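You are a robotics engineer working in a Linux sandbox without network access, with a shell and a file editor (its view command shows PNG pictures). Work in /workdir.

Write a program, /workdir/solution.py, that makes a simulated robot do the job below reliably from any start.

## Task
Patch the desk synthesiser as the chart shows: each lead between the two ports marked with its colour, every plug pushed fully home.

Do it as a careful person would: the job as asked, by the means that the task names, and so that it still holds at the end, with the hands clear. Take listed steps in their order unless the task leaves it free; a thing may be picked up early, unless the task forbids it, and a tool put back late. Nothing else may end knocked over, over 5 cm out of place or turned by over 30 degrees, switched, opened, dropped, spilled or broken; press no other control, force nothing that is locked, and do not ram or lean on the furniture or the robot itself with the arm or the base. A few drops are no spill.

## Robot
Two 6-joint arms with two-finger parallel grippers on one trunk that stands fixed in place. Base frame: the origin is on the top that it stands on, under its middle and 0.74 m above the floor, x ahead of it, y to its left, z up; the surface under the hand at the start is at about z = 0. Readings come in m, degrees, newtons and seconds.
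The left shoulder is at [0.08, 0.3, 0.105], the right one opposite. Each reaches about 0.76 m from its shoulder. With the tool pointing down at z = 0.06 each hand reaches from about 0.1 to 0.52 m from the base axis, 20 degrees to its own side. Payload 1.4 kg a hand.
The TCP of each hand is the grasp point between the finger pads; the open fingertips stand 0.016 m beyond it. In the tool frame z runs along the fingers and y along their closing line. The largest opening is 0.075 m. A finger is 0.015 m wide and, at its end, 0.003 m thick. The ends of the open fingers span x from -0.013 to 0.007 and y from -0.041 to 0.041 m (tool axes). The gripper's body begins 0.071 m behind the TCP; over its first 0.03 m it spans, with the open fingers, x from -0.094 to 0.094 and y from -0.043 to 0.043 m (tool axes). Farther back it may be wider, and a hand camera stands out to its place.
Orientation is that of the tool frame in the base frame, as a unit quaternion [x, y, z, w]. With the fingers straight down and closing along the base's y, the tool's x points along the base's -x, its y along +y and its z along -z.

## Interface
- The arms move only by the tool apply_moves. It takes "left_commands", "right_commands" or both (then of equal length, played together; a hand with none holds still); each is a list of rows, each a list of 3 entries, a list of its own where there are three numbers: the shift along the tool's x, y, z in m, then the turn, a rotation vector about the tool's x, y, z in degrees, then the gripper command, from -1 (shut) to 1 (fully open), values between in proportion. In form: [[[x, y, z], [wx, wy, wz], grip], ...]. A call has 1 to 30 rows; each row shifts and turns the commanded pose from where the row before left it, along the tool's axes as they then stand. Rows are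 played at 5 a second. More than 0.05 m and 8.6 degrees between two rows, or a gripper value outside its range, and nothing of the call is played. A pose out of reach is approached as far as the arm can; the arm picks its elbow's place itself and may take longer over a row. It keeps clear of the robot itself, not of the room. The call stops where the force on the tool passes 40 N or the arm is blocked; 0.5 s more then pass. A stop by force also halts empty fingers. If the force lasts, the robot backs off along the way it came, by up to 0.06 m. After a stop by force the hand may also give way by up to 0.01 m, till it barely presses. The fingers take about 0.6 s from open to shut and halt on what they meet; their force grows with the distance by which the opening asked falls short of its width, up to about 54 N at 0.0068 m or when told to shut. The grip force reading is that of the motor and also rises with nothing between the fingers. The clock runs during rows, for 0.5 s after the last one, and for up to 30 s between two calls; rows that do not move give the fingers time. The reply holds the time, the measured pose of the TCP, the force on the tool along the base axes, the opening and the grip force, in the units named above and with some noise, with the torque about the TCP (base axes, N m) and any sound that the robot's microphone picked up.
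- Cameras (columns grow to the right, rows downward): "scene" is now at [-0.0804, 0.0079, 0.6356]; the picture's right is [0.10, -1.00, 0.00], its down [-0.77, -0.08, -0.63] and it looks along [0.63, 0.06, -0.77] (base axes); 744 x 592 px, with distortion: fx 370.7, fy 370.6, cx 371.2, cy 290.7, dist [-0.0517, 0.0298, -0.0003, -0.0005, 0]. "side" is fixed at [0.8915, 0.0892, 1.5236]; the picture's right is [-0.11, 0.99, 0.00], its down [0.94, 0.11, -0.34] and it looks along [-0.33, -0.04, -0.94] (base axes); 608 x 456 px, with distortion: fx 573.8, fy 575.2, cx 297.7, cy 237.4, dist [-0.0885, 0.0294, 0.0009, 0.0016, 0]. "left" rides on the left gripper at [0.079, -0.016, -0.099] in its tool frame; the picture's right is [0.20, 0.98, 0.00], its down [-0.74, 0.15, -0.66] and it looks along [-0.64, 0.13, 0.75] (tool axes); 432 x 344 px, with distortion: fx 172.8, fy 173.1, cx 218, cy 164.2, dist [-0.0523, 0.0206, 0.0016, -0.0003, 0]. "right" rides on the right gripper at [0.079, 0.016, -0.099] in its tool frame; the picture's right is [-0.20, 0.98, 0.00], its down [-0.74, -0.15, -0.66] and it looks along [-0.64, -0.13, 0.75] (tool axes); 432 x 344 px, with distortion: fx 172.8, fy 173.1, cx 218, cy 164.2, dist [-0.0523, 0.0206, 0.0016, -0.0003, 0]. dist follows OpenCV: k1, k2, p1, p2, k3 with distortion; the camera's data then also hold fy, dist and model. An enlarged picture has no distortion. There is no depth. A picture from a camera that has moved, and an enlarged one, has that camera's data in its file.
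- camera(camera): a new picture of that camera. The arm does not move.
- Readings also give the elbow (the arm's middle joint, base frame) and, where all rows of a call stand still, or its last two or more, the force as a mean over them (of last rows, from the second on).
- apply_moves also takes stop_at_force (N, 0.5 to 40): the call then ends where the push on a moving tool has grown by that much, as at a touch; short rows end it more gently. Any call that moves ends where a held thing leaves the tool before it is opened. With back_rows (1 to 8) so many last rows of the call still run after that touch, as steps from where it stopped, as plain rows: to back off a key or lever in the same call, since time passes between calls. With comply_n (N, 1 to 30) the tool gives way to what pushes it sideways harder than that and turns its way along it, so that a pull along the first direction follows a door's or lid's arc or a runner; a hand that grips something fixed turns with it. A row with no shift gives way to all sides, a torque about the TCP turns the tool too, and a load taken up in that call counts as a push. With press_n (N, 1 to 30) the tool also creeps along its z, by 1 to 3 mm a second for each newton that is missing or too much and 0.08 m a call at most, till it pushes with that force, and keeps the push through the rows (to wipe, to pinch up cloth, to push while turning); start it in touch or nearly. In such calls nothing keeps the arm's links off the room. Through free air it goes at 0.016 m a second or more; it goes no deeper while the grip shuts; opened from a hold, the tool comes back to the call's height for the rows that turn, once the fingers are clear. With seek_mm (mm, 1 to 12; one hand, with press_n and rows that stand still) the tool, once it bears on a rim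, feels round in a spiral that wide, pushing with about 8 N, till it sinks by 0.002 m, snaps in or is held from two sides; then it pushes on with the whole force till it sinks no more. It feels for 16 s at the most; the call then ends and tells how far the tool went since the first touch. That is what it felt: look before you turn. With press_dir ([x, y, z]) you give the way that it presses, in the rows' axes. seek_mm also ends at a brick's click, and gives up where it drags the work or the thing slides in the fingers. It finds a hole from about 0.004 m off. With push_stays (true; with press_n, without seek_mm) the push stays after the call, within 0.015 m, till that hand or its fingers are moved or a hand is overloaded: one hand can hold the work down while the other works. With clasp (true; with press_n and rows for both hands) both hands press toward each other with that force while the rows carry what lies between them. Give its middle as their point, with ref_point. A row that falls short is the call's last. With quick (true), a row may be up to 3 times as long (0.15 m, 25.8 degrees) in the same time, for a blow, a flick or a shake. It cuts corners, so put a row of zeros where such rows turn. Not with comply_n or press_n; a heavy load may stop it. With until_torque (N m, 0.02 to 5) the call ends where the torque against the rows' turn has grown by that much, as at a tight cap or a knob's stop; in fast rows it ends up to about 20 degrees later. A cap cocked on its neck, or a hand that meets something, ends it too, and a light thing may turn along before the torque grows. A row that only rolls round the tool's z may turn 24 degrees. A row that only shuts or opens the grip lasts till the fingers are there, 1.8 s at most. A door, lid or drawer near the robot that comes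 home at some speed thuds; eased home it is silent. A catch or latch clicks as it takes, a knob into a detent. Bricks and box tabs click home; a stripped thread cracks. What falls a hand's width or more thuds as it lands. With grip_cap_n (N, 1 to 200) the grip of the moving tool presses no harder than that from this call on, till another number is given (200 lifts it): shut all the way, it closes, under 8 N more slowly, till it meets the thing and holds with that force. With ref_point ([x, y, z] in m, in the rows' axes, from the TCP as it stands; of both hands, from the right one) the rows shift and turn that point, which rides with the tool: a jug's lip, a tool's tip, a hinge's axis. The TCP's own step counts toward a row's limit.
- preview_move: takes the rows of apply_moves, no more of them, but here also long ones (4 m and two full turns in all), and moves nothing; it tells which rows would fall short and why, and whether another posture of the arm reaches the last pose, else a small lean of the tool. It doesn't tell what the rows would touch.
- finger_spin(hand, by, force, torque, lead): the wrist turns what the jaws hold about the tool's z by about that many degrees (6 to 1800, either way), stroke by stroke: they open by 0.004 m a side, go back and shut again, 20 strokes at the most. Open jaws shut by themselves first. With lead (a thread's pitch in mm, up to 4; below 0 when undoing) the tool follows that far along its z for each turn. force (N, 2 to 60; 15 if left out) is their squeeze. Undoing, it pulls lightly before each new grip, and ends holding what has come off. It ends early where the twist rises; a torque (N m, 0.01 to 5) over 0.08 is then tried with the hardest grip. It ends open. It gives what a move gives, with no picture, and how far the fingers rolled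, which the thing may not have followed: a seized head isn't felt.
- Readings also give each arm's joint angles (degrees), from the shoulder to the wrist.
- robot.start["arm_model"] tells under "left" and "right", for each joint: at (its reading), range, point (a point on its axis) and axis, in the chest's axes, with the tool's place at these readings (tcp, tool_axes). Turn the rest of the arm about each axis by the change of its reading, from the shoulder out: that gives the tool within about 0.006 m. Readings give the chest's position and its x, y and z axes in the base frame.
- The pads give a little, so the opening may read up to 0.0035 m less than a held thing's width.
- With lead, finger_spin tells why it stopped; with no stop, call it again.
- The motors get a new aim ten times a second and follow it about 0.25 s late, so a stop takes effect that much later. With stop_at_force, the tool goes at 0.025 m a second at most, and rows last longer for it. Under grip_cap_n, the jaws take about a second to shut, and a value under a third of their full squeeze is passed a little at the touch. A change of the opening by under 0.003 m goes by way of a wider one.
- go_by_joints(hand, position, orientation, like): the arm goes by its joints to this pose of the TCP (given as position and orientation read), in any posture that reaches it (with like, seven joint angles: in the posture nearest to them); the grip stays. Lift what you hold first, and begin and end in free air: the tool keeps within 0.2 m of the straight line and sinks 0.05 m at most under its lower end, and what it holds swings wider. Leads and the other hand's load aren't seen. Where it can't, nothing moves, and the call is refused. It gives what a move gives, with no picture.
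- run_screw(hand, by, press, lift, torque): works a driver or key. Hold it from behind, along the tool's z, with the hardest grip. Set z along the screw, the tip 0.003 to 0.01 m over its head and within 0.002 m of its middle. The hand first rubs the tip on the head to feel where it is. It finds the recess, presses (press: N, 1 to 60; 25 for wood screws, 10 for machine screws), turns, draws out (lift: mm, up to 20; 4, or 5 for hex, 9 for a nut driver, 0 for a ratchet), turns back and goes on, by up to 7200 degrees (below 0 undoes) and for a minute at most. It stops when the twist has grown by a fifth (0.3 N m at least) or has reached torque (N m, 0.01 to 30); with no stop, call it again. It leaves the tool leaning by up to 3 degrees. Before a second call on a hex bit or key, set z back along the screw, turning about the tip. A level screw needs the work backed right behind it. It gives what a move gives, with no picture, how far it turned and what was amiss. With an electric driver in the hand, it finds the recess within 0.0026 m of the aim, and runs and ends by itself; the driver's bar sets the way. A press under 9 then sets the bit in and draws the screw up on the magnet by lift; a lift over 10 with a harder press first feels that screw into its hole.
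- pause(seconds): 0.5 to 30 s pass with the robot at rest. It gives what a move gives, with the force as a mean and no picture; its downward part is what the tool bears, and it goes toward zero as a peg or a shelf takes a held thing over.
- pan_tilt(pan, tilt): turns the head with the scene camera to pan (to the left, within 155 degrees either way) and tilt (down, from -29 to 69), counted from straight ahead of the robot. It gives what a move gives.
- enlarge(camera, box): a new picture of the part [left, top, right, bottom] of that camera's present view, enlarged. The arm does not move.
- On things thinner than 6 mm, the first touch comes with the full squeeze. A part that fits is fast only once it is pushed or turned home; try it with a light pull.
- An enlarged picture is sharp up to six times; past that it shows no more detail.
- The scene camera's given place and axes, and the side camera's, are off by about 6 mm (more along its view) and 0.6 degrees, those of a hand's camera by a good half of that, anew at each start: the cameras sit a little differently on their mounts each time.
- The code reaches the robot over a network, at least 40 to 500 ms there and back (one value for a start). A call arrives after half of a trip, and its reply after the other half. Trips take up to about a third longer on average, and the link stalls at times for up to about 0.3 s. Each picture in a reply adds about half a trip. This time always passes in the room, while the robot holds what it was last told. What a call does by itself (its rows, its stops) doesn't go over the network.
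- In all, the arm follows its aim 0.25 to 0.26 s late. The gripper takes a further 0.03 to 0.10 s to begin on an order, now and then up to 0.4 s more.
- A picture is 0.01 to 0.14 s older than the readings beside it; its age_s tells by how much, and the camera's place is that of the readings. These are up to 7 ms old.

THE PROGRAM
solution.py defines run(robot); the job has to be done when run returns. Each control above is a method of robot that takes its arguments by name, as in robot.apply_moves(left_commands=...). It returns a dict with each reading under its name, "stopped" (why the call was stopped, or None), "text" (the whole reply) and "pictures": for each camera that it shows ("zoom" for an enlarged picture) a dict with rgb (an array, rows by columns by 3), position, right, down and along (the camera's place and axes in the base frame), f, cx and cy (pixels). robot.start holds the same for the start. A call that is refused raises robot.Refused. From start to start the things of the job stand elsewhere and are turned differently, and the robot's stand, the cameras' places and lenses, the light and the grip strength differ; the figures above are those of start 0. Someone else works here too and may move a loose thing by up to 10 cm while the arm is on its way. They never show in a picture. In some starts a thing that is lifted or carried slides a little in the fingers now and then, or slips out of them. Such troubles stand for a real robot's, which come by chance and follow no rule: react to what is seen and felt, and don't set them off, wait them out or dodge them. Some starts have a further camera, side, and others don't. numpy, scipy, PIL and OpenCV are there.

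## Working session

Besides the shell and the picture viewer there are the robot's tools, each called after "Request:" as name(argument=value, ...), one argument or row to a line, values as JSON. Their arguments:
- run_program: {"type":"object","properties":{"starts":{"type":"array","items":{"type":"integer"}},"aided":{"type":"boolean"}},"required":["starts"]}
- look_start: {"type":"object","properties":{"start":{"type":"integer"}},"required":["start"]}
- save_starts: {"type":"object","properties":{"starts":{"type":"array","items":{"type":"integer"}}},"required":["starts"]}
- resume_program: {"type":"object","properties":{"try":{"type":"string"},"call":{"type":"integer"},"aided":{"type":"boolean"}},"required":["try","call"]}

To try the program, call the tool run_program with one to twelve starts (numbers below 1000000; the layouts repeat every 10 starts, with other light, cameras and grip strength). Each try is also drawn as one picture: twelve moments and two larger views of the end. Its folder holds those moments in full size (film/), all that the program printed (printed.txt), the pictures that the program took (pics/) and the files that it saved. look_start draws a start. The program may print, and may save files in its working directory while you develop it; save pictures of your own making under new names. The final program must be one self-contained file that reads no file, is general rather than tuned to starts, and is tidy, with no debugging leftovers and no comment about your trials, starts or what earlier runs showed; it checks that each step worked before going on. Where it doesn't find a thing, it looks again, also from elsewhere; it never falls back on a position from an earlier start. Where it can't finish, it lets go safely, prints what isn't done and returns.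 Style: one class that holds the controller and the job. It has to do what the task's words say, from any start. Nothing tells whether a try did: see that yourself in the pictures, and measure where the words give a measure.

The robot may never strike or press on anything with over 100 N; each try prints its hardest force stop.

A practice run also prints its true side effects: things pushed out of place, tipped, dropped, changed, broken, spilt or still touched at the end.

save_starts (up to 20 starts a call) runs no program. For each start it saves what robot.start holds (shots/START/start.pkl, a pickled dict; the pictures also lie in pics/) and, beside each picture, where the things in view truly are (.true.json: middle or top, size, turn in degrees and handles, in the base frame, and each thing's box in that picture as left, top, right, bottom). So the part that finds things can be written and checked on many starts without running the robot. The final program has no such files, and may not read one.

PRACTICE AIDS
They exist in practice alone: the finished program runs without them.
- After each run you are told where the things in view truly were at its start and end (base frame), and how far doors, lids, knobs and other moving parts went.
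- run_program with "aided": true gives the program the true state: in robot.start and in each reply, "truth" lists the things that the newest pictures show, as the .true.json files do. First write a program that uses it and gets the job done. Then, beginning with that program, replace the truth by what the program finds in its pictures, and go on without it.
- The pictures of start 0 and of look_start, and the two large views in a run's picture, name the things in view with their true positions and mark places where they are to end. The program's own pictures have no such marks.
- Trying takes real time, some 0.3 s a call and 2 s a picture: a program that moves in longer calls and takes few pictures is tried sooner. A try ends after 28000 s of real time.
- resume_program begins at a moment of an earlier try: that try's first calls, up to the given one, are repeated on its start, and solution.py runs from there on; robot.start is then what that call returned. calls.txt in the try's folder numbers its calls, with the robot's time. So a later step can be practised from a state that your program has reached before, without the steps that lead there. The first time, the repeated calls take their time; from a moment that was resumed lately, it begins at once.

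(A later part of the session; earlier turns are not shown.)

Request:
run_program(
  starts=[60,71,62,63,64,65,66,67,78,69,59,75],
  aided=true,
)

```text
start 60: the program ran to its end; ended at 1811 s after 1297 calls; force stops 0; side effects: none; picture: runs/037_start60/film.png
truly, at the start (base frame, m): green synthesiser lead middle [0.339, -0.416, 0.003]; green patch plug middle [0.451, -0.425, 0.007], turned 63.0 degrees; green patch plug middle [0.435, -0.47, 0.007], turned -102.0 degrees; red synthesiser lead middle [0.518, -0.301, 0.012]; red patch plug middle [0.494, -0.192, 0.016], turned 136.0 degrees; red patch plug middle [0.542, -0.192, 0.016], turned 34.0 degrees; yellow synthesiser lead middle [0.398, -0.301, 0.012]; yellow patch plug middle [0.374, -0.192, 0.016], turned 134.0 degrees; yellow patch plug middle [0.422, -0.192, 0.016], turned 49.0 degrees; blue synthesiser lead middle [0.518, 0.341, 0.012]; blue patch plug middle [0.542, 0.232, 0.016], turned -33.0 degrees; blue patch plug middle [0.494, 0.232, 0.016], turned -132.0 degrees; white synthesiser lead middle [0.208, 0.456, 0.003]; white patch plug middle [0.283, 0.539, 0.007], turned 102.0 degrees; white patch plug middle [0.311, 0.5, 0.007], turned -30.0 degrees; orange synthesiser lead middle [0.398, 0.341, 0.012]
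truly, at the end (base frame, m): green synthesiser lead middle [0.385, -0.085, 0.101]; green patch plug middle [0.451, -0.096, 0.059], turned -174.0 degrees; green patch plug middle [0.403, -0.038, 0.059], turned 86.0 degrees; red synthesiser lead middle [0.478, 0.032, 0.135]; red patch plug middle [0.499, -0.038, 0.059], turned 78.0 degrees; red patch plug middle [0.403, 0.02, 0.059], turned 84.0 degrees; yellow synthesiser lead middle [0.482, 0.08, 0.143]; yellow patch plug middle [0.499, 0.02, 0.059], turned 57.0 degrees; yellow patch plug middle [0.403, 0.078, 0.059], turned 41.0 degrees; blue synthesiser lead middle [0.407, 0.104, 0.086]; blue patch plug middle [0.451, 0.136, 0.059], turned -68.0 degrees; blue patch plug middle [0.451, 0.078, 0.059], turned -27.0 degrees; white synthesiser lead middle [0.437, 0.082, 0.125]; white patch plug middle [0.451, 0.02, 0.059], turned -54.0 degrees; white patch plug middle [0.499, 0.136, 0.059], turned 170.0 degrees; orange synthesiser lead middle [0.463, 0.024, 0.134]
All leads are patched.

start 71: the program ran to its end; ended at 1896 s after 1158 calls; force stops 0; side effects: none; picture: runs/037_start71/film.png
truly, at the start (base frame, m): green synthesiser lead middle [0.344, -0.442, 0.003]; green patch plug middle [0.454, -0.455, 0.007], turned 47.0 degrees; green patch plug middle [0.439, -0.501, 0.007], turned -85.0 degrees; red synthesiser lead middle [0.522, -0.288, 0.012]; red patch plug middle [0.498, -0.179, 0.016], turned 155.0 degrees; red patch plug middle [0.546, -0.179, 0.016], turned 25.0 degrees; yellow synthesiser lead middle [0.402, -0.288, 0.012]; yellow patch plug middle [0.378, -0.178, 0.016], turned 148.0 degrees; yellow patch plug middle [0.426, -0.178, 0.016], turned 32.0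 degrees; blue synthesiser lead middle [0.523, 0.355, 0.012]; blue patch plug middle [0.547, 0.245, 0.016], turned -25.0 degrees; blue patch plug middle [0.499, 0.245, 0.016], turned -149.0 degrees; white synthesiser lead middle [0.342, 0.575, 0.003]; white patch plug middle [0.449, 0.543, 0.007], turned 38.0 degrees; white patch plug middle [0.426, 0.501, 0.007], turned -95.0 degrees; orange synthesiser lead middle [0.403, 0.355, 0.012]
truly, at the end (base frame, m): green synthesiser lead middle [0.475, -0.029, 0.089]; green patch plug middle [0.407, -0.024, 0.059], turned 75.0 degrees; green patch plug middle [0.455, -0.083, 0.059], turned -147.0 degrees; red synthesiser lead middle [0.478, 0.057, 0.109]; red patch plug middle [0.503, -0.025, 0.059], turned 90.0 degrees; red patch plug middle [0.407, 0.034, 0.059], turned 71.0 degrees; yellow synthesiser lead middle [0.499, 0.09, 0.107]; yellow patch plug middle [0.503, 0.033, 0.059], turned 52.0 degrees; yellow patch plug middle [0.408, 0.092, 0.059], turned 39.0 degrees; blue synthesiser lead middle [0.503, 0.108, 0.081]; blue patch plug middle [0.456, 0.091, 0.059], turned -39.0 degrees; blue patch plug middle [0.456, 0.15, 0.059], turned -62.0 degrees; white synthesiser lead middle [0.526, 0.063, 0.121]; white patch plug middle [0.455, 0.033, 0.059], turned -89.0 degrees; white patch plug middle [0.504, 0.149, 0.059], turned -83.0 degrees; orange synthesiser lead middle [0.472, 0.037, 0.129]
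All leads are patched.

start 62: the program ran to its end; ended at 1549 s after 1164 calls; force stops 0; side effects: none; picture: runs/037_start62/film.png
truly, at the start (base frame, m): green synthesiser lead middle [0.222, -0.467, 0.003]; green patch plug middle [0.334, -0.466, 0.007], turned 54.0 degrees; green patch plug middle [0.324, -0.513, 0.007], turned -78.0 degrees; red synthesiser lead middle [0.518, -0.301, 0.012]; red patch plug middle [0.494, -0.192, 0.016], turned 155.0 degrees; red patch plug middle [0.542, -0.192, 0.016], turned 25.0 degrees; yellow synthesiser lead middle [0.398, -0.301, 0.012]; yellow patch plug middle [0.374, -0.192, 0.016], turned 148.0 degrees; yellow patch plug middle [0.422, -0.192, 0.016], turned 32.0 degrees; blue synthesiser lead middle [0.518, 0.341, 0.012]; blue patch plug middle [0.542, 0.232, 0.016], turned -24.0 degrees; blue patch plug middle [0.494, 0.232, 0.016], turned -149.0 degrees; white synthesiser lead middle [0.29, 0.57, 0.003]; white patch plug middle [0.401, 0.562, 0.007], turned 50.0 degrees; white patch plug middle [0.388, 0.516, 0.007], turned -82.0 degrees; orange synthesiser lead middle [0.398, 0.341, 0.012]
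truly, at the end (base frame, m): green synthesiser lead middle [0.394, -0.074, 0.112]; green patch plug middle [0.451, -0.096, 0.059], turned -167.0 degrees; green patch plug middle [0.403, -0.038, 0.059], turned 77.0 degrees; red synthesiser lead middle [0.431, -0.042, 0.109]; red patch plug middle [0.403, 0.02, 0.059], turned 74.0 degrees; red patch plug middle [0.499, -0.038, 0.059], turned 73.0 degrees; yellow synthesiser lead middle [0.478, 0.067, 0.153]; yellow patch plug middle [0.499, 0.02, 0.059], turned 63.0 degrees; yellow patch plug middle [0.403, 0.078, 0.059], turned 47.0 degrees; blue synthesiser lead middle [0.466, 0.095, 0.161]; blue patch plug middle [0.451, 0.078, 0.059], turned -37.0 degrees; blue patch plug middle [0.451, 0.136, 0.059], turned -69.0 degrees; white synthesiser lead middle [0.435, 0.092, 0.113]; white patch plug middle [0.499, 0.136, 0.059], turned -86.0 degrees; white patch plug middle [0.451, 0.02, 0.059], turned -10.0 degrees; orange synthesiser lead middle [0.459, 0.024, 0.133]
All leads are patched.

start 63: the program ran to its end; ended at 1661 s after 1192 calls; force stops 0; side effects: none; picture: runs/037_start63/film.png
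truly, at the start (base frame, m): green synthesiser lead middle [0.221, -0.539, 0.003]; green patch plug middle [0.299, -0.46, 0.007], turned 100.0 degrees; green patch plug middle [0.325, -0.5, 0.007], turned -32.0 degrees; red synthesiser lead middle [0.518, -0.301, 0.012]; red patch plug middle [0.494, -0.192, 0.016], turned 155.0 degrees; red patch plug middle [0.542, -0.192, 0.016], turned 25.0 degrees; yellow synthesiser lead middle [0.398, -0.301, 0.012]; yellow patch plug middle [0.374, -0.192, 0.016], turned 148.0 degrees; yellow patch plug middle [0.422, -0.192, 0.016], turned 32.0 degrees; blue synthesiser lead middle [0.518, 0.341, 0.012]; blue patch plug middle [0.542, 0.232, 0.016], turned -24.0 degrees; blue patch plug middle [0.494, 0.232, 0.016], turned -149.0 degrees; white synthesiser lead middle [0.095, 0.46, 0.003]; white patch plug middle [0.194, 0.514, 0.007], turned 82.0 degrees; white patch plug middle [0.207, 0.467, 0.007], turned -50.0 degrees; orange synthesiser lead middle [0.398, 0.341, 0.012]
truly, at the end (base frame, m): green synthesiser lead middle [0.391, -0.091, 0.098]; green patch plug middle [0.403, -0.038, 0.059], turned 43.0 degrees; green patch plug middle [0.451, -0.096, 0.059], turned 85.0 degrees; red synthesiser lead middle [0.461, 0.019, 0.131]; red patch plug middle [0.499, -0.038, 0.059], turned 79.0 degrees; red patch plug middle [0.403, 0.02, 0.059], turned 82.0 degrees; yellow synthesiser lead middle [0.483, 0.078, 0.144]; yellow patch plug middle [0.499, 0.02, 0.059], turned 55.0 degrees; yellow patch plug middle [0.403, 0.078, 0.059], turned 52.0 degrees; blue synthesiser lead middle [0.416, 0.097, 0.086]; blue patch plug middle [0.451, 0.136, 0.059], turned -70.0 degrees; blue patch plug middle [0.451, 0.078,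 0.059], turned -29.0 degrees; white synthesiser lead middle [0.443, 0.069, 0.138]; white patch plug middle [0.451, 0.02, 0.059], turned -35.0 degrees; white patch plug middle [0.499, 0.136, 0.059], turned 159.0 degrees; orange synthesiser lead middle [0.465, 0.025, 0.134]
All leads are patched.

start 64: the program ran to its end; ended at 1498 s after 1070 calls; force stops 0; side effects: none; picture: runs/037_start64/film.png
truly, at the start (base frame, m): green synthesiser lead middle [0.163, -0.514, 0.003]; green patch plug middle [0.258, -0.456, 0.007], turned 86.0 degrees; green patch plug middle [0.274, -0.501, 0.007], turned -46.0 degrees; red synthesiser lead middle [0.518, -0.301, 0.012]; red patch plug middle [0.494, -0.192, 0.016], turned 155.0 degrees; red patch plug middle [0.542, -0.192, 0.016], turned 25.0 degrees; yellow synthesiser lead middle [0.398, -0.301, 0.012]; yellow patch plug middle [0.374, -0.192, 0.016], turned 148.0 degrees; yellow patch plug middle [0.422, -0.192, 0.016], turned 32.0 degrees; blue synthesiser lead middle [0.518, 0.341, 0.012]; blue patch plug middle [0.542, 0.232, 0.016], turned -24.0 degrees; blue patch plug middle [0.494, 0.232, 0.016], turned -149.0 degrees; white synthesiser lead middle [0.291, 0.515, 0.003]; white patch plug middle [0.402, 0.505, 0.007], turned 49.0 degrees; white patch plug middle [0.388, 0.459, 0.007], turned -84.0 degrees; orange synthesiser lead middle [0.398, 0.341, 0.012]
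truly, at the end (base frame, m): green synthesiser lead middle [0.398, -0.092, 0.094]; green patch plug middle [0.403, -0.038, 0.059], turned 60.0 degrees; green patch plug middle [0.451, -0.096, 0.059], turned 78.0 degrees; red synthesiser lead middle [0.476, 0.034, 0.135]; red patch plug middle [0.499, -0.038, 0.059], turned 83.0 degrees; red patch plug middle [0.403, 0.02, 0.059], turned 83.0 degrees; yellow synthesiser lead middle [0.482, 0.078, 0.145]; yellow patch plug middle [0.499, 0.02, 0.059], turned 52.0 degrees; yellow patch plug middle [0.403, 0.078, 0.059], turned 54.0 degrees; blue synthesiser lead middle [0.41, 0.104, 0.088]; blue patch plug middle [0.451, 0.136, 0.059], turned -56.0 degrees; blue patch plug middle [0.451, 0.078, 0.059], turned -39.0 degrees; white synthesiser lead middle [0.512, 0.068, 0.139]; white patch plug middle [0.499, 0.136, 0.059], turned 156.0 degrees; white patch plug middle [0.451, 0.02, 0.059], turned -38.0 degrees; orange synthesiser lead middle [0.46, 0.023, 0.135]
All leads are patched.

start 65: the program ran to its end; ended at 1611 s after 1015 calls; force stops 1, the hardest at 40 N; side effects: dm lead green a on the floor; dm lead green b on the floor; dm lead yellow a on the floor; dm lead yellow b on the floor; picture: runs/037_start65/film.png
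truly, at the start (base frame, m): green synthesiser lead middle [0.14, -0.508, 0.003]; green patch plug middle [0.247, -0.541, 0.007], turned 37.0 degrees; green patch plug middle [0.223, -0.583, 0.007], turned -95.0 degrees; red synthesiser lead middle [0.518, -0.401, 0.012]; red patch plug middle [0.494, -0.292, 0.016], turned 155.0 degrees; red patch plug middle [0.542, -0.292, 0.016], turned 25.0 degrees; yellow synthesiser lead middle [0.398, -0.401, 0.012]; yellow patch plug middle [0.374, -0.292, 0.016], turned 148.0 degrees; yellow patch plug middle [0.422, -0.292, 0.016], turned 32.0 degrees; blue synthesiser lead middle [0.518, 0.241, 0.012]; blue patch plug middle [0.542, 0.132, 0.016], turned -24.0 degrees; blue patch plug middle [0.494, 0.132, 0.016], turned -149.0 degrees; white synthesiser lead middle [0.306, 0.388, 0.003]; white patch plug middle [0.416, 0.404, 0.007], turned 63.0 degrees; white patch plug middle [0.413, 0.356, 0.007], turned -70.0 degrees; orange synthesiser lead middle [0.398, 0.241, 0.012]
truly, at the end (base frame, m): green synthesiser lead middle [0.428, -0.701, -0.723]; green patch plug middle [0.47, -0.726, -0.733], turned -37.0 degrees; green patch plug middle [0.508, -0.64, -0.733], turned -20.0 degrees; red synthesiser lead middle [0.56, -0.68, -0.053]; red patch plug middle [0.561, -0.696, -0.217], turned 4.0 degrees; red patch plug middle [0.548, -0.546, 0.007], turned 3.0 degrees; yellow synthesiser lead middle [0.39, -0.847, -0.735]; yellow patch plug middle [0.27, -0.791, -0.733], turned -122.0 degrees; blue synthesiser lead middle [0.336, -0.547, 0.09]; blue patch plug middle [0.249, -0.614, 0.02], turned -59.0 degrees; blue patch plug middle [0.389, -0.452, 0.058], turned 158.0 degrees; white synthesiser lead middle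 [0.306, 0.388, 0.003]; white patch plug middle [0.416, 0.404, 0.007], turned 63.0 degrees; white patch plug middle [0.413, 0.356, 0.007], turned -70.0 degrees; orange synthesiser lead middle [0.398, 0.241, 0.012]; orange patch plug middle [0.422, 0.132, 0.016], turned -68.0 degrees

start 66: the program ran to its end; ended at 1517 s after 1225 calls; force stops 0; side effects: none; picture: runs/037_start66/film.png
truly, at the start (base frame, m): green synthesiser lead middle [0.288, -0.491, 0.003]; green patch plug middle [0.377, -0.423, 0.007], turned 91.0 degrees; green patch plug middle [0.397, -0.467, 0.007], turned -41.0 degrees; red synthesiser lead middle [0.518, -0.301, 0.012]; red patch plug middle [0.494, -0.192, 0.016], turned 155.0 degrees; red patch plug middle [0.542, -0.192, 0.016], turned 25.0 degrees; yellow synthesiser lead middle [0.398, -0.301, 0.012]; yellow patch plug middle [0.374, -0.192, 0.016], turned 148.0 degrees; yellow patch plug middle [0.422, -0.192, 0.016], turned 32.0 degrees; blue synthesiser lead middle [0.518, 0.341, 0.012]; blue patch plug middle [0.542, 0.232, 0.016], turned -24.0 degrees; blue patch plug middle [0.494, 0.232, 0.016], turned -149.0 degrees; white synthesiser lead middle [0.167, 0.545, 0.003]; white patch plug middle [0.276, 0.523, 0.007], turned 43.0 degrees; white patch plug middle [0.257, 0.479, 0.007], turned -90.0 degrees; orange synthesiser lead middle [0.398, 0.341, 0.012]
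truly, at the end (base frame, m): green synthesiser lead middle [0.401, -0.064, 0.081]; green patch plug middle [0.403, -0.038, 0.059], turned 164.0 degrees; green patch plug middle [0.451, -0.096, 0.059], turned 86.0 degrees; red synthesiser lead middle [0.475, 0.032, 0.142]; red patch plug middle [0.499, -0.038, 0.059], turned 77.0 degrees; red patch plug middle [0.403, 0.02, 0.059], turned 86.0 degrees; yellow synthesiser lead middle [0.475, 0.05, 0.157]; yellow patch plug middle [0.499, 0.02, 0.059], turned 53.0 degrees; yellow patch plug middle [0.403, 0.078, 0.059], turned 60.0 degrees; blue synthesiser lead middle [0.471, 0.082, 0.154]; blue patch plug middle [0.451, 0.078, 0.059], turned -49.0 degrees; blue patch plug middle [0.451, 0.136, 0.059], turned -63.0 degrees; white synthesiser lead middle [0.442, 0.071, 0.142]; white patch plug middle [0.499, 0.136, 0.059], turned -87.0 degrees; white patch plug middle [0.451, 0.02, 0.059], turned -3.0 degrees; orange synthesiser lead middle [0.456, 0.026, 0.137]
All leads are patched.

start 67: the program ran to its end; ended at 2236 s after 1515 calls; force stops 0; side effects: dm lead green a is still touched; dm lead green is still touched; picture: runs/037_start67/film.png
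truly, at the start (base frame, m): green synthesiser lead middle [0.321, -0.559, 0.003]; green patch plug middle [0.393, -0.474, 0.007], turned 123.0 degrees; green patch plug middle [0.422, -0.512, 0.007], turned 122.0 degrees; red synthesiser lead middle [0.518, -0.301, 0.012]; red patch plug middle [0.494, -0.192, 0.016], turned 155.0 degrees; red patch plug middle [0.542, -0.192, 0.016], turned 25.0 degrees; yellow synthesiser lead middle [0.398, -0.301, 0.012]; yellow patch plug middle [0.374, -0.192, 0.016], turned 148.0 degrees; yellow patch plug middle [0.422, -0.192, 0.016], turned 32.0 degrees; blue synthesiser lead middle [0.518, 0.341, 0.012]; blue patch plug middle [0.542, 0.232, 0.016], turned -24.0 degrees; blue patch plug middle [0.494, 0.232, 0.016], turned -149.0 degrees; white synthesiser lead middle [0.33, 0.541, 0.003]; white patch plug middle [0.442, 0.538, 0.007], turned 53.0 degrees; white patch plug middle [0.431, 0.491, 0.007], turned -79.0 degrees; orange synthesiser lead middle [0.398, 0.341, 0.012]
truly, at the end (base frame, m): green synthesiser lead middle [0.412, 0.045, 0.462]; green patch plug middle [0.461, 0.015, 0.582], turned 91.0 degrees; green patch plug middle [0.422, 0.035, 0.298], turned 101.0 degrees; red synthesiser lead middle [0.477, 0.03, 0.142]; red patch plug middle [0.499, -0.038, 0.059], turned 80.0 degrees; red patch plug middle [0.403, 0.02, 0.059], turned 81.0 degrees; yellow synthesiser lead middle [0.477, 0.066, 0.153]; yellow patch plug middle [0.499, 0.02, 0.059], turned 64.0 degrees; yellow patch plug middle [0.403, 0.078, 0.059], turned 50.0 degrees; blue synthesiser lead middle [0.473, 0.094, 0.158]; blue patch plug middle [0.451, 0.078, 0.059], turned -50.0 degrees; blue patch plug middle [0.451, 0.136,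 0.059], turned -67.0 degrees; white synthesiser lead middle [0.44, 0.075, 0.133]; white patch plug middle [0.451, 0.02, 0.059], turned -59.0 degrees; white patch plug middle [0.499, 0.136, 0.059], turned 166.0 degrees; orange synthesiser lead middle [0.458, 0.022, 0.135]

start 78: the program ran to its end; ended at 1381 s after 1162 calls; force stops 0; side effects: none; picture: runs/037_start78/film.png
truly, at the start (base frame, m): green synthesiser lead middle [0.251, -0.436, 0.003]; green patch plug middle [0.363, -0.441, 0.007], turned 51.0 degrees; green patch plug middle [0.35, -0.488, 0.007], turned -81.0 degrees; red synthesiser lead middle [0.518, -0.301, 0.012]; red patch plug middle [0.494, -0.192, 0.016], turned 155.0 degrees; red patch plug middle [0.542, -0.192, 0.016], turned 25.0 degrees; yellow synthesiser lead middle [0.398, -0.301, 0.012]; yellow patch plug middle [0.374, -0.192, 0.016], turned 148.0 degrees; yellow patch plug middle [0.422, -0.192, 0.016], turned 32.0 degrees; blue synthesiser lead middle [0.518, 0.341, 0.012]; blue patch plug middle [0.542, 0.232, 0.016], turned -24.0 degrees; blue patch plug middle [0.494, 0.232, 0.016], turned -149.0 degrees; white synthesiser lead middle [0.307, 0.547, 0.003]; white patch plug middle [0.418, 0.537, 0.007], turned 49.0 degrees; white patch plug middle [0.403, 0.491, 0.007], turned -83.0 degrees; orange synthesiser lead middle [0.398, 0.341, 0.012]
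truly, at the end (base frame, m): green synthesiser lead middle [0.399, -0.077, 0.101]; green patch plug middle [0.451, -0.096, 0.059], turned -165.0 degrees; green patch plug middle [0.403, -0.038, 0.059], turned 103.0 degrees; red synthesiser lead middle [0.471, 0.037, 0.137]; red patch plug middle [0.499, -0.038, 0.059], turned 76.0 degrees; red patch plug middle [0.403, 0.02, 0.059], turned 88.0 degrees; yellow synthesiser lead middle [0.475, 0.066, 0.155]; yellow patch plug middle [0.499, 0.02, 0.059], turned 64.0 degrees; yellow patch plug middle [0.403, 0.078, 0.059], turned 42.0 degrees; blue synthesiser lead middle [0.457, 0.096, 0.165]; blue patch plug middle [0.451, 0.078, 0.059], turned -50.0 degrees; blue patch plug middle [0.451, 0.136, 0.059], turned -64.0 degrees; white synthesiser lead middle [0.441, 0.089, 0.141]; white patch plug middle [0.499, 0.136, 0.059], turned -86.0 degrees; white patch plug middle [0.451, 0.02, 0.059], turned -10.0 degrees; orange synthesiser lead middle [0.437, 0.012, 0.115]
All leads are patched.

start 69: the program ran to its end; ended at 1276 s after 1059 calls; force stops 0; side effects: none; picture: runs/037_start69/film.png
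truly, at the start (base frame, m): green synthesiser lead middle [0.348, -0.496, 0.003]; green patch plug middle [0.443, -0.437, 0.007], turned 86.0 degrees; green patch plug middle [0.459, -0.482, 0.007], turned -46.0 degrees; red synthesiser lead middle [0.518, -0.301, 0.012]; red patch plug middle [0.494, -0.192, 0.016], turned 155.0 degrees; red patch plug middle [0.542, -0.192, 0.016], turned 25.0 degrees; yellow synthesiser lead middle [0.398, -0.301, 0.012]; yellow patch plug middle [0.374, -0.192, 0.016], turned 148.0 degrees; yellow patch plug middle [0.422, -0.192, 0.016], turned 32.0 degrees; blue synthesiser lead middle [0.518, 0.341, 0.012]; blue patch plug middle [0.542, 0.232, 0.016], turned -24.0 degrees; blue patch plug middle [0.494, 0.232, 0.016], turned -149.0 degrees; white synthesiser lead middle [0.142, 0.507, 0.003]; white patch plug middle [0.253, 0.497, 0.007], turned 49.0 degrees; white patch plug middle [0.239, 0.452, 0.007], turned -83.0 degrees; orange synthesiser lead middle [0.398, 0.341, 0.012]
truly, at the end (base frame, m): green synthesiser lead middle [0.387, -0.084, 0.114]; green patch plug middle [0.451, -0.096, 0.059], turned -171.0 degrees; green patch plug middle [0.403, -0.038, 0.059], turned 89.0 degrees; red synthesiser lead middle [0.473, 0.034, 0.139]; red patch plug middle [0.499, -0.038, 0.059], turned 90.0 degrees; red patch plug middle [0.403, 0.02, 0.059], turned 75.0 degrees; yellow synthesiser lead middle [0.477, 0.064, 0.154]; yellow patch plug middle [0.499, 0.02, 0.059], turned 53.0 degrees; yellow patch plug middle [0.403, 0.078, 0.059], turned 54.0 degrees; blue synthesiser lead middle [0.467, 0.09, 0.158]; blue patch plug middle [0.451, 0.078, 0.059], turned -28.0 degrees; blue patch plug middle [0.451, 0.136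, 0.059], turned -71.0 degrees; white synthesiser lead middle [0.438, 0.075, 0.136]; white patch plug middle [0.499, 0.136, 0.059], turned -86.0 degrees; white patch plug middle [0.451, 0.02, 0.059], turned -4.0 degrees; orange synthesiser lead middle [0.458, 0.026, 0.136]
All leads are patched.

start 59: the program ran to its end; ended at 1518 s after 1027 calls; force stops 0; side effects: none; picture: runs/037_start59/film.png
truly, at the start (base frame, m): green synthesiser lead middle [0.348, -0.496, 0.003]; green patch plug middle [0.443, -0.437, 0.007], turned 86.0 degrees; green patch plug middle [0.459, -0.482, 0.007], turned -46.0 degrees; red synthesiser lead middle [0.518, -0.301, 0.012]; red patch plug middle [0.494, -0.192, 0.016], turned 155.0 degrees; red patch plug middle [0.542, -0.192, 0.016], turned 25.0 degrees; yellow synthesiser lead middle [0.398, -0.301, 0.012]; yellow patch plug middle [0.374, -0.192, 0.016], turned 148.0 degrees; yellow patch plug middle [0.422, -0.192, 0.016], turned 32.0 degrees; blue synthesiser lead middle [0.518, 0.341, 0.012]; blue patch plug middle [0.542, 0.232, 0.016], turned -24.0 degrees; blue patch plug middle [0.494, 0.232, 0.016], turned -149.0 degrees; white synthesiser lead middle [0.142, 0.507, 0.003]; white patch plug middle [0.253, 0.497, 0.007], turned 49.0 degrees; white patch plug middle [0.239, 0.452, 0.007], turned -83.0 degrees; orange synthesiser lead middle [0.398, 0.341, 0.012]
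truly, at the end (base frame, m): green synthesiser lead middle [0.385, -0.083, 0.118]; green patch plug middle [0.451, -0.096, 0.059], turned -163.0 degrees; green patch plug middle [0.403, -0.038, 0.059], turned 84.0 degrees; red synthesiser lead middle [0.474, 0.036, 0.136]; red patch plug middle [0.499, -0.038, 0.059], turned 86.0 degrees; red patch plug middle [0.403, 0.02, 0.059], turned 77.0 degrees; yellow synthesiser lead middle [0.481, 0.073, 0.148]; yellow patch plug middle [0.499, 0.02, 0.059], turned 57.0 degrees; yellow patch plug middle [0.403, 0.078, 0.059], turned 57.0 degrees; blue synthesiser lead middle [0.406, 0.105, 0.089]; blue patch plug middle [0.451, 0.136, 0.059], turned -70.0 degrees; blue patch plug middle [0.451, 0.078, 0.059], turned -24.0 degrees; white synthesiser lead middle [0.442, 0.073, 0.139]; white patch plug middle [0.499, 0.136, 0.059], turned -85.0 degrees; white patch plug middle [0.451, 0.02, 0.059], turned -9.0 degrees; orange synthesiser lead middle [0.462, 0.027, 0.135]
All leads are patched.

start 75: the program ran to its end; ended at 1702 s after 1474 calls; force stops 0; side effects: none; picture: runs/037_start75/film.png
truly, at the start (base frame, m): green synthesiser lead middle [0.14, -0.508, 0.003]; green patch plug middle [0.247, -0.541, 0.007], turned 37.0 degrees; green patch plug middle [0.223, -0.583, 0.007], turned -95.0 degrees; red synthesiser lead middle [0.518, -0.401, 0.012]; red patch plug middle [0.494, -0.292, 0.016], turned 155.0 degrees; red patch plug middle [0.542, -0.292, 0.016], turned 25.0 degrees; yellow synthesiser lead middle [0.398, -0.401, 0.012]; yellow patch plug middle [0.374, -0.292, 0.016], turned 148.0 degrees; yellow patch plug middle [0.422, -0.292, 0.016], turned 32.0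 degrees; blue synthesiser lead middle [0.518, 0.241, 0.012]; blue patch plug middle [0.542, 0.132, 0.016], turned -24.0 degrees; blue patch plug middle [0.494, 0.132, 0.016], turned -149.0 degrees; white synthesiser lead middle [0.306, 0.388, 0.003]; white patch plug middle [0.416, 0.404, 0.007], turned 63.0 degrees; white patch plug middle [0.413, 0.356, 0.007], turned -70.0 degrees; orange synthesiser lead middle [0.398, 0.241, 0.012]
truly, at the end (base frame, m): green synthesiser lead middle [0.464, -0.15, 0.098]; green patch plug middle [0.451, -0.196, 0.059], turned -177.0 degrees; green patch plug middle [0.403, -0.138, 0.059], turned -122.0 degrees; red synthesiser lead middle [0.481, -0.07, 0.135]; red patch plug middle [0.499, -0.138, 0.059], turned 67.0 degrees; red patch plug middle [0.403, -0.08, 0.06], turned 50.0 degrees; yellow synthesiser lead middle [0.484, -0.026, 0.139]; yellow patch plug middle [0.499, -0.08, 0.059], turned 52.0 degrees; yellow patch plug middle [0.403, -0.022, 0.059], turned 44.0 degrees; blue synthesiser lead middle [0.451, -0.032, 0.145]; blue patch plug middle [0.451, -0.022, 0.059], turned -55.0 degrees; blue patch plug middle [0.451, 0.036, 0.06], turned -77.0 degrees; white synthesiser lead middle [0.438, -0.019, 0.134]; white patch plug middle [0.451, -0.08, 0.059], turned -44.0 degrees; white patch plug middle [0.499, 0.036, 0.059], turned 155.0 degrees; orange synthesiser lead middle [0.465, -0.073, 0.135]
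All leads are patched.
```

```bash
cd /workdir; ls; python3 lg.py 037
```

```text
__pycache__
base.py
c1.py
c2.py
c3.py
c4.py
c5.py
cab.py
cal0.py
cal1.py
dev.py
e1.py
e2.py
e3.py
e4.py
e5.py
e6.py
e7.py
e8.py
e9.py
ed.py
en.py
f2.py
f3.py
f4.py
fake.py
film.py
g1.py
g2.py
g3.py
g4.py
geo0.py
geo1.py
h1.py
h10.py
h11.py
h12.py
h13.py
h14.py
h15.py
h16.py
h17.py
h18.py
h19.py
h2.py
h20.py
h21.py
h22.py
h3.py
h4.py
h5.py
h6.py
h7.py
h8.py
h9.py
k1.py
k2.py
k3.py
k4.py
k5.py
k6.py
lg.py
lg.sh
mk.sh
off.py
p1.py
part.sh
pc.py
pics
plot.py
pv.py
runs
shots
show.py
sn.py
solution.py
src
src_v1
src_v2
src_v3
src_v4
src_v5
src_v6
src_v7
src_v8
start0
sy.py
t1.py
t10.py
t2.py
t3.py
t4.py
t5.py
t6.py
t7.py
t8.py
t9.py
tmp
tools.py
vis.py
x1.py
x2.py
x3.py
x4.py
x5.py
x6.py
x7.py
x8.py
x9.py
start59 t 1491 r 3323 
  blue 46T 59C 84Er4 128R 143Er10 191El13 
  green 245T 258C 274H 280C 307El3 <329 ['stopped in row 1 (left hand): the arm was blocked; the commanded pose> <331 ['heard: snap', 'stopped in row 6 (left hand): the arm was blocked; the> <333 ['stopped in row 7 (left hand): the arm was blocked; the commanded pose> 355Er1 
  yellow 406T 419C 442Er2 464R 484Er8 524El9 
  red 571T 583C 613!missed 617C 638El6 684Er5 
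  white 728T 742C 776Er7 826El14 
  orange 873T 886C 919El12 973Er2 all [#1027 t1506 r3360]
start60 t 1787 r 4058 
  blue 46T 59C 86Er4 111R 125Er10 156El13 
  green 218T 231C 253H 259C 297El3 <327 ['stopped in row 1 (left hand): the arm was blocked; the commanded pose> <329 ['heard: snap', 'stopped in row 7 (left hand): the arm was blocked; the> <331 ['stopped in row 7 (left hand): the arm was blocked; the commanded pose> 353Er1 
  yellow 399T 410C 438Er2 456R 478Er8 535El9 
  red 592T 604C 634El6 704stir <751 ['heard: snap', 'stopped in row 6 (left hand): the arm was blocked; the> <753 ['stopped in row 7 (left hand): the arm was blocked; the commanded pose> 775Er5 
  white 820T 832C 848H 854C 887Er2 914R 936Er7 <973 ['heard: snap', 'stopped in row 1 (right hand): the arm was blocked; th> <975 ['stopped in row 7 (right hand): the arm was blocked; the commanded pos> 997El14 
  orange 1043T 1056C 1085El12 1151stir 1215Er2 all [#1297 t1801 r4090]
start62 t 1528 r 3594 
  blue 46T 62C 88Er4 132R 145Er10 192El13 
  green 240T 251C 267H 273C 305El9 325R (F9 11.2 .51) 343Er1 399T 417Er3 
  yellow 469T 480C 509Er2 533R 553Er8 <582 ['stopped in row 1 (right hand): the arm was blocked; the commanded pos> 602El9 
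  red 648T 654!notake 678T 694C 720El6 <743 ['stopped in row 1 (left hand): the arm was blocked; the commanded pose> <747 ['heard: snap', 'stopped in row 9 (left hand): the arm was blocked; the> <749 ['stopped in row 10 (left hand): the arm was blocked; the commanded pos> 771Er5 
  white 817T 831C 864Er2 888R 910Er7 968El14 
  orange 1020T 1033C 1063El12 1108Er2 (T1 0.0 .21) (T10 -0.2 .27) all [#1164 t1541 r3627]
start63 t 1638 r 3778 
  blue 46T 59C 103Er3 124R (F3 11.0 .52) 133El13 182T 199El10 
  green 249T 261C 291El3 <326 ['heard: snap', 'stopped in row 1 (left hand): the arm was blocked; the> <328 ['stopped in row 8 (left hand): the arm was blocked; the commanded pose> 350Er1 
  yellow 397T 409C 443Er2 496R 519Er8 <563 ['heard: snap', 'stopped in row 1 (right hand): the arm was blocked (up> <565 ['stopped in row 7 (right hand): the arm was blocked (upper arm on some> 587El9 
  red 648T 659C 690El6 <737 ['stopped in row 1 (left hand): the arm was blocked; the commanded pose> 757Er5 
  white 820T 831C 846H 852C 889Er2 909R 932Er7 979El14 
  orange 1033T 1046C 1076El12 1120Er2 all [#1192 t1652 r3810]
start64 t 1474 r 3396 
  blue 46T 59C 84Er4 105R 119Er10 155El13 
  green 214T 230C 259El3 <314 ['stopped in row 1 (left hand): the arm was blocked; the commanded pose> <316 ['heard: snap', 'stopped in row 6 (left hand): the arm was blocked; the> <318 ['stopped in row 7 (left hand): the arm was blocked; the commanded pose> 340Er1 
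  yellow 390T 403C 433Er2 452R 474Er8 518El9 
  red 566T 579C 609El6 <633 ['heard: snap', 'stopped in row 2 (left hand): the arm was blocked; the> <635 ['stopped in row 7 (left hand): the arm was blocked; the commanded pose> 657Er5 
  white 702T 713C 757H 763C 791Er2 813R 835Er7 883El14 
  orange 930T 942C 972El12 1017Er2 all [#1070 t1488 r3437]
start65 t 1610 r 3735 
  blue 48T 61C 88H 94C 118Er4 141R 155Er10 189El13 
  green 241T 252C 267H 273C 298El9 320R (F9 11.2 .35) 338Er1 380T 399Er3 403M[-25,-47.],5.6 410!green plug is held back from its port 417M[-29,-59.],6.8 425Er0 429M[,-44,-152.],7.9 436!green plug is held back from its port 443M[,-47,-203.],9.0 451Er4 455M[,-46,-230.],8.0 462!green plug is held back from its port 472S <473 ['heard: pop, thud, thud']> <475 ['stopped in row 2 (right hand): the force on the tool passed its limit> 476!right arm fell short: stopped in row 2 (right hand): the force on the tool passed its  485M[,-52,-485.],4.8 495T <512 ['heard: pop']> 520C 580!notstill 584C 641!notstill 645C 698H 704C 740H 748Er1 795T 821C 884!notstill 888C 950!notstill 954S <958 ['heard: thud, thud']> 
  yellow 1014!notfound RuntimeError: enough
start66 t 1498 r 3619 
  blue 46T 64C 94Er4 120R 133Er10 168El13 
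  green 217T 231C 258El9 281R (F9 10.0 .46) 299Er1 339T 357Er3 393R (F3 3.3 .52) 428T (F3 3.3 .44) 466T 485Er3 490stir 
  yellow 539T 550C 570Er2 592R 613Er8 <638 ['stopped in row 1 (right hand): the arm was blocked; the commanded pos> 660El9 
  red 718T 731C 761El6 <810 ['heard: snap', 'stopped in row 2 (left hand): the arm was blocked; the> <812 ['stopped in row 6 (left hand): the arm was blocked; the commanded pose> 834Er5 
  white 893T 907C 928Er0 967R 988Er7 1031El14 
  orange 1084T 1097C 1124El12 1169Er2 all [#1225 t1510 r3650]
start67 t 2146 r 4553 
  blue 46T 59C 89Er4 127R 140Er10 173El13 
  green 220T 234C 258El3 <280 ['heard: snap', 'stopped in row 2 (left hand): the arm was blocked; the> <282 ['stopped in row 7 (left hand): the arm was blocked; the commanded pose> 304Er1 
  yellow 352T 363C 392Er2 408R 430Er8 482El9 
  red 529T 542C 571El6 617Er5 
  white 660T 675C 695H 701C 721!missed 725C 749Er2 766R 791Er7 <817 ['stopped in row 1 (right hand): the arm was blocked (hand on something> 819R <840 ['heard: pop']> (T7 0.5 .28) 853El14 
  orange 909T 921C 947El12 992Er2 (T3 -2.0 .00) (T7 0.7 .28) 
  green 1050T 1073C 1136!notstill 1140C 1197!notstill 1201C 1258!notstill 1262C 1319!notstill 1325Er1 1382T 1405C 1463!notstill 1467C RuntimeError: late
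start69 t 1259 r 3153 
  blue 46T 62C 83Er4 107R 120Er10 155El13 
  green 203T 216C 231H 237C 270El3 <291 ['heard: snap', 'stopped in row 2 (left hand): the arm was blocked; the> <293 ['stopped in row 7 (left hand): the arm was blocked; the commanded pose> 315Er1 
  yellow 372T 385C 414Er2 438R 458Er8 523El9 
  red 571T 584C 611El6 <635 ['heard: snap', 'stopped in row 1 (left hand): the arm was blocked; the> <637 ['stopped in row 7 (left hand): the arm was blocked; the commanded pose> 659Er5 
  white 708T 722C 758Er2 785R 808Er7 862El14 
  orange 911T 924C 952El12 994Er2 all [#1059 t1271 r3185]
start71 t 1865 r 3843 
  blue 46T 62C 91Er3 111R (F3 11.0 .53) 120El13 162T 179El10 
  green 230T 241C 256H 262C 290El3 <333 ['stopped in row 1 (left hand): the arm was blocked; the commanded pose> 355Er1 
  yellow 401T 412C 441Er0 460R (F0 11.8 .66) 478El9 521T 540El8 
  red 608T 621C 646El6 700Er5 
  white 757T 769C 826!notstill 830C 857Er0 875R (F0 11.0 .53) 893El14 938T 956El7 
  orange 1002T 1015C 1045El12 1094Er2 all [#1158 t1884 r3879]
start75 t 1686 r 4082 
  blue 46T 62C 89Er4 111R 125Er10 161El13 212R 
  green 251T 264C 279H 285C 318El3 344R (F3 4.8 .08) 362C 392El3 <418 ['heard: snap', 'stopped in row 1 (left hand): the arm was blocked; the> <420 ['stopped in row 8 (left hand): the arm was blocked; the commanded pose> 442Er1 
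  yellow 492T 505C 542Er2 561R 582Er8 626El9 672R 
  red 709T 722C 756El12 792R 812El6 841R (F6 -2.0 .00) 876C 907El12 936R 956El6 991R 1025Er5 
  white 1074T 1087C 1103H 1109C 1134Er0 1155R 1176Er7 1229El14 1257R 
  orange 1294T 1308C 1334El12 1363R 1401Er2 (T8 0.0 .27) all [#1474 t1697 r4112]
start78 t 1363 r 3299 
  blue 46T 61C 88Er4 109R 123Er10 155El13 
  green 209T 220C 236H 242C 270El9 290R (F9 10.8 .50) 308Er1 352T <370 ['the right upper arm leant on something, up to 5 N']> 373Er3 
  yellow 441T 452C 479Er2 500R 522Er8 <568 ['stopped in row 1 (right hand): the arm was blocked; the commanded pos> 588El9 
  red 636T 649C 681El6 <725 ['stopped in row 1 (left hand): the arm was blocked; the commanded pose> 747Er5 
  white 815T 829C 866Er2 895R 915Er7 957El14 
  orange 1013T 1026C 1054El12 1101Er2 all [#1162 t1375 r3334]
```

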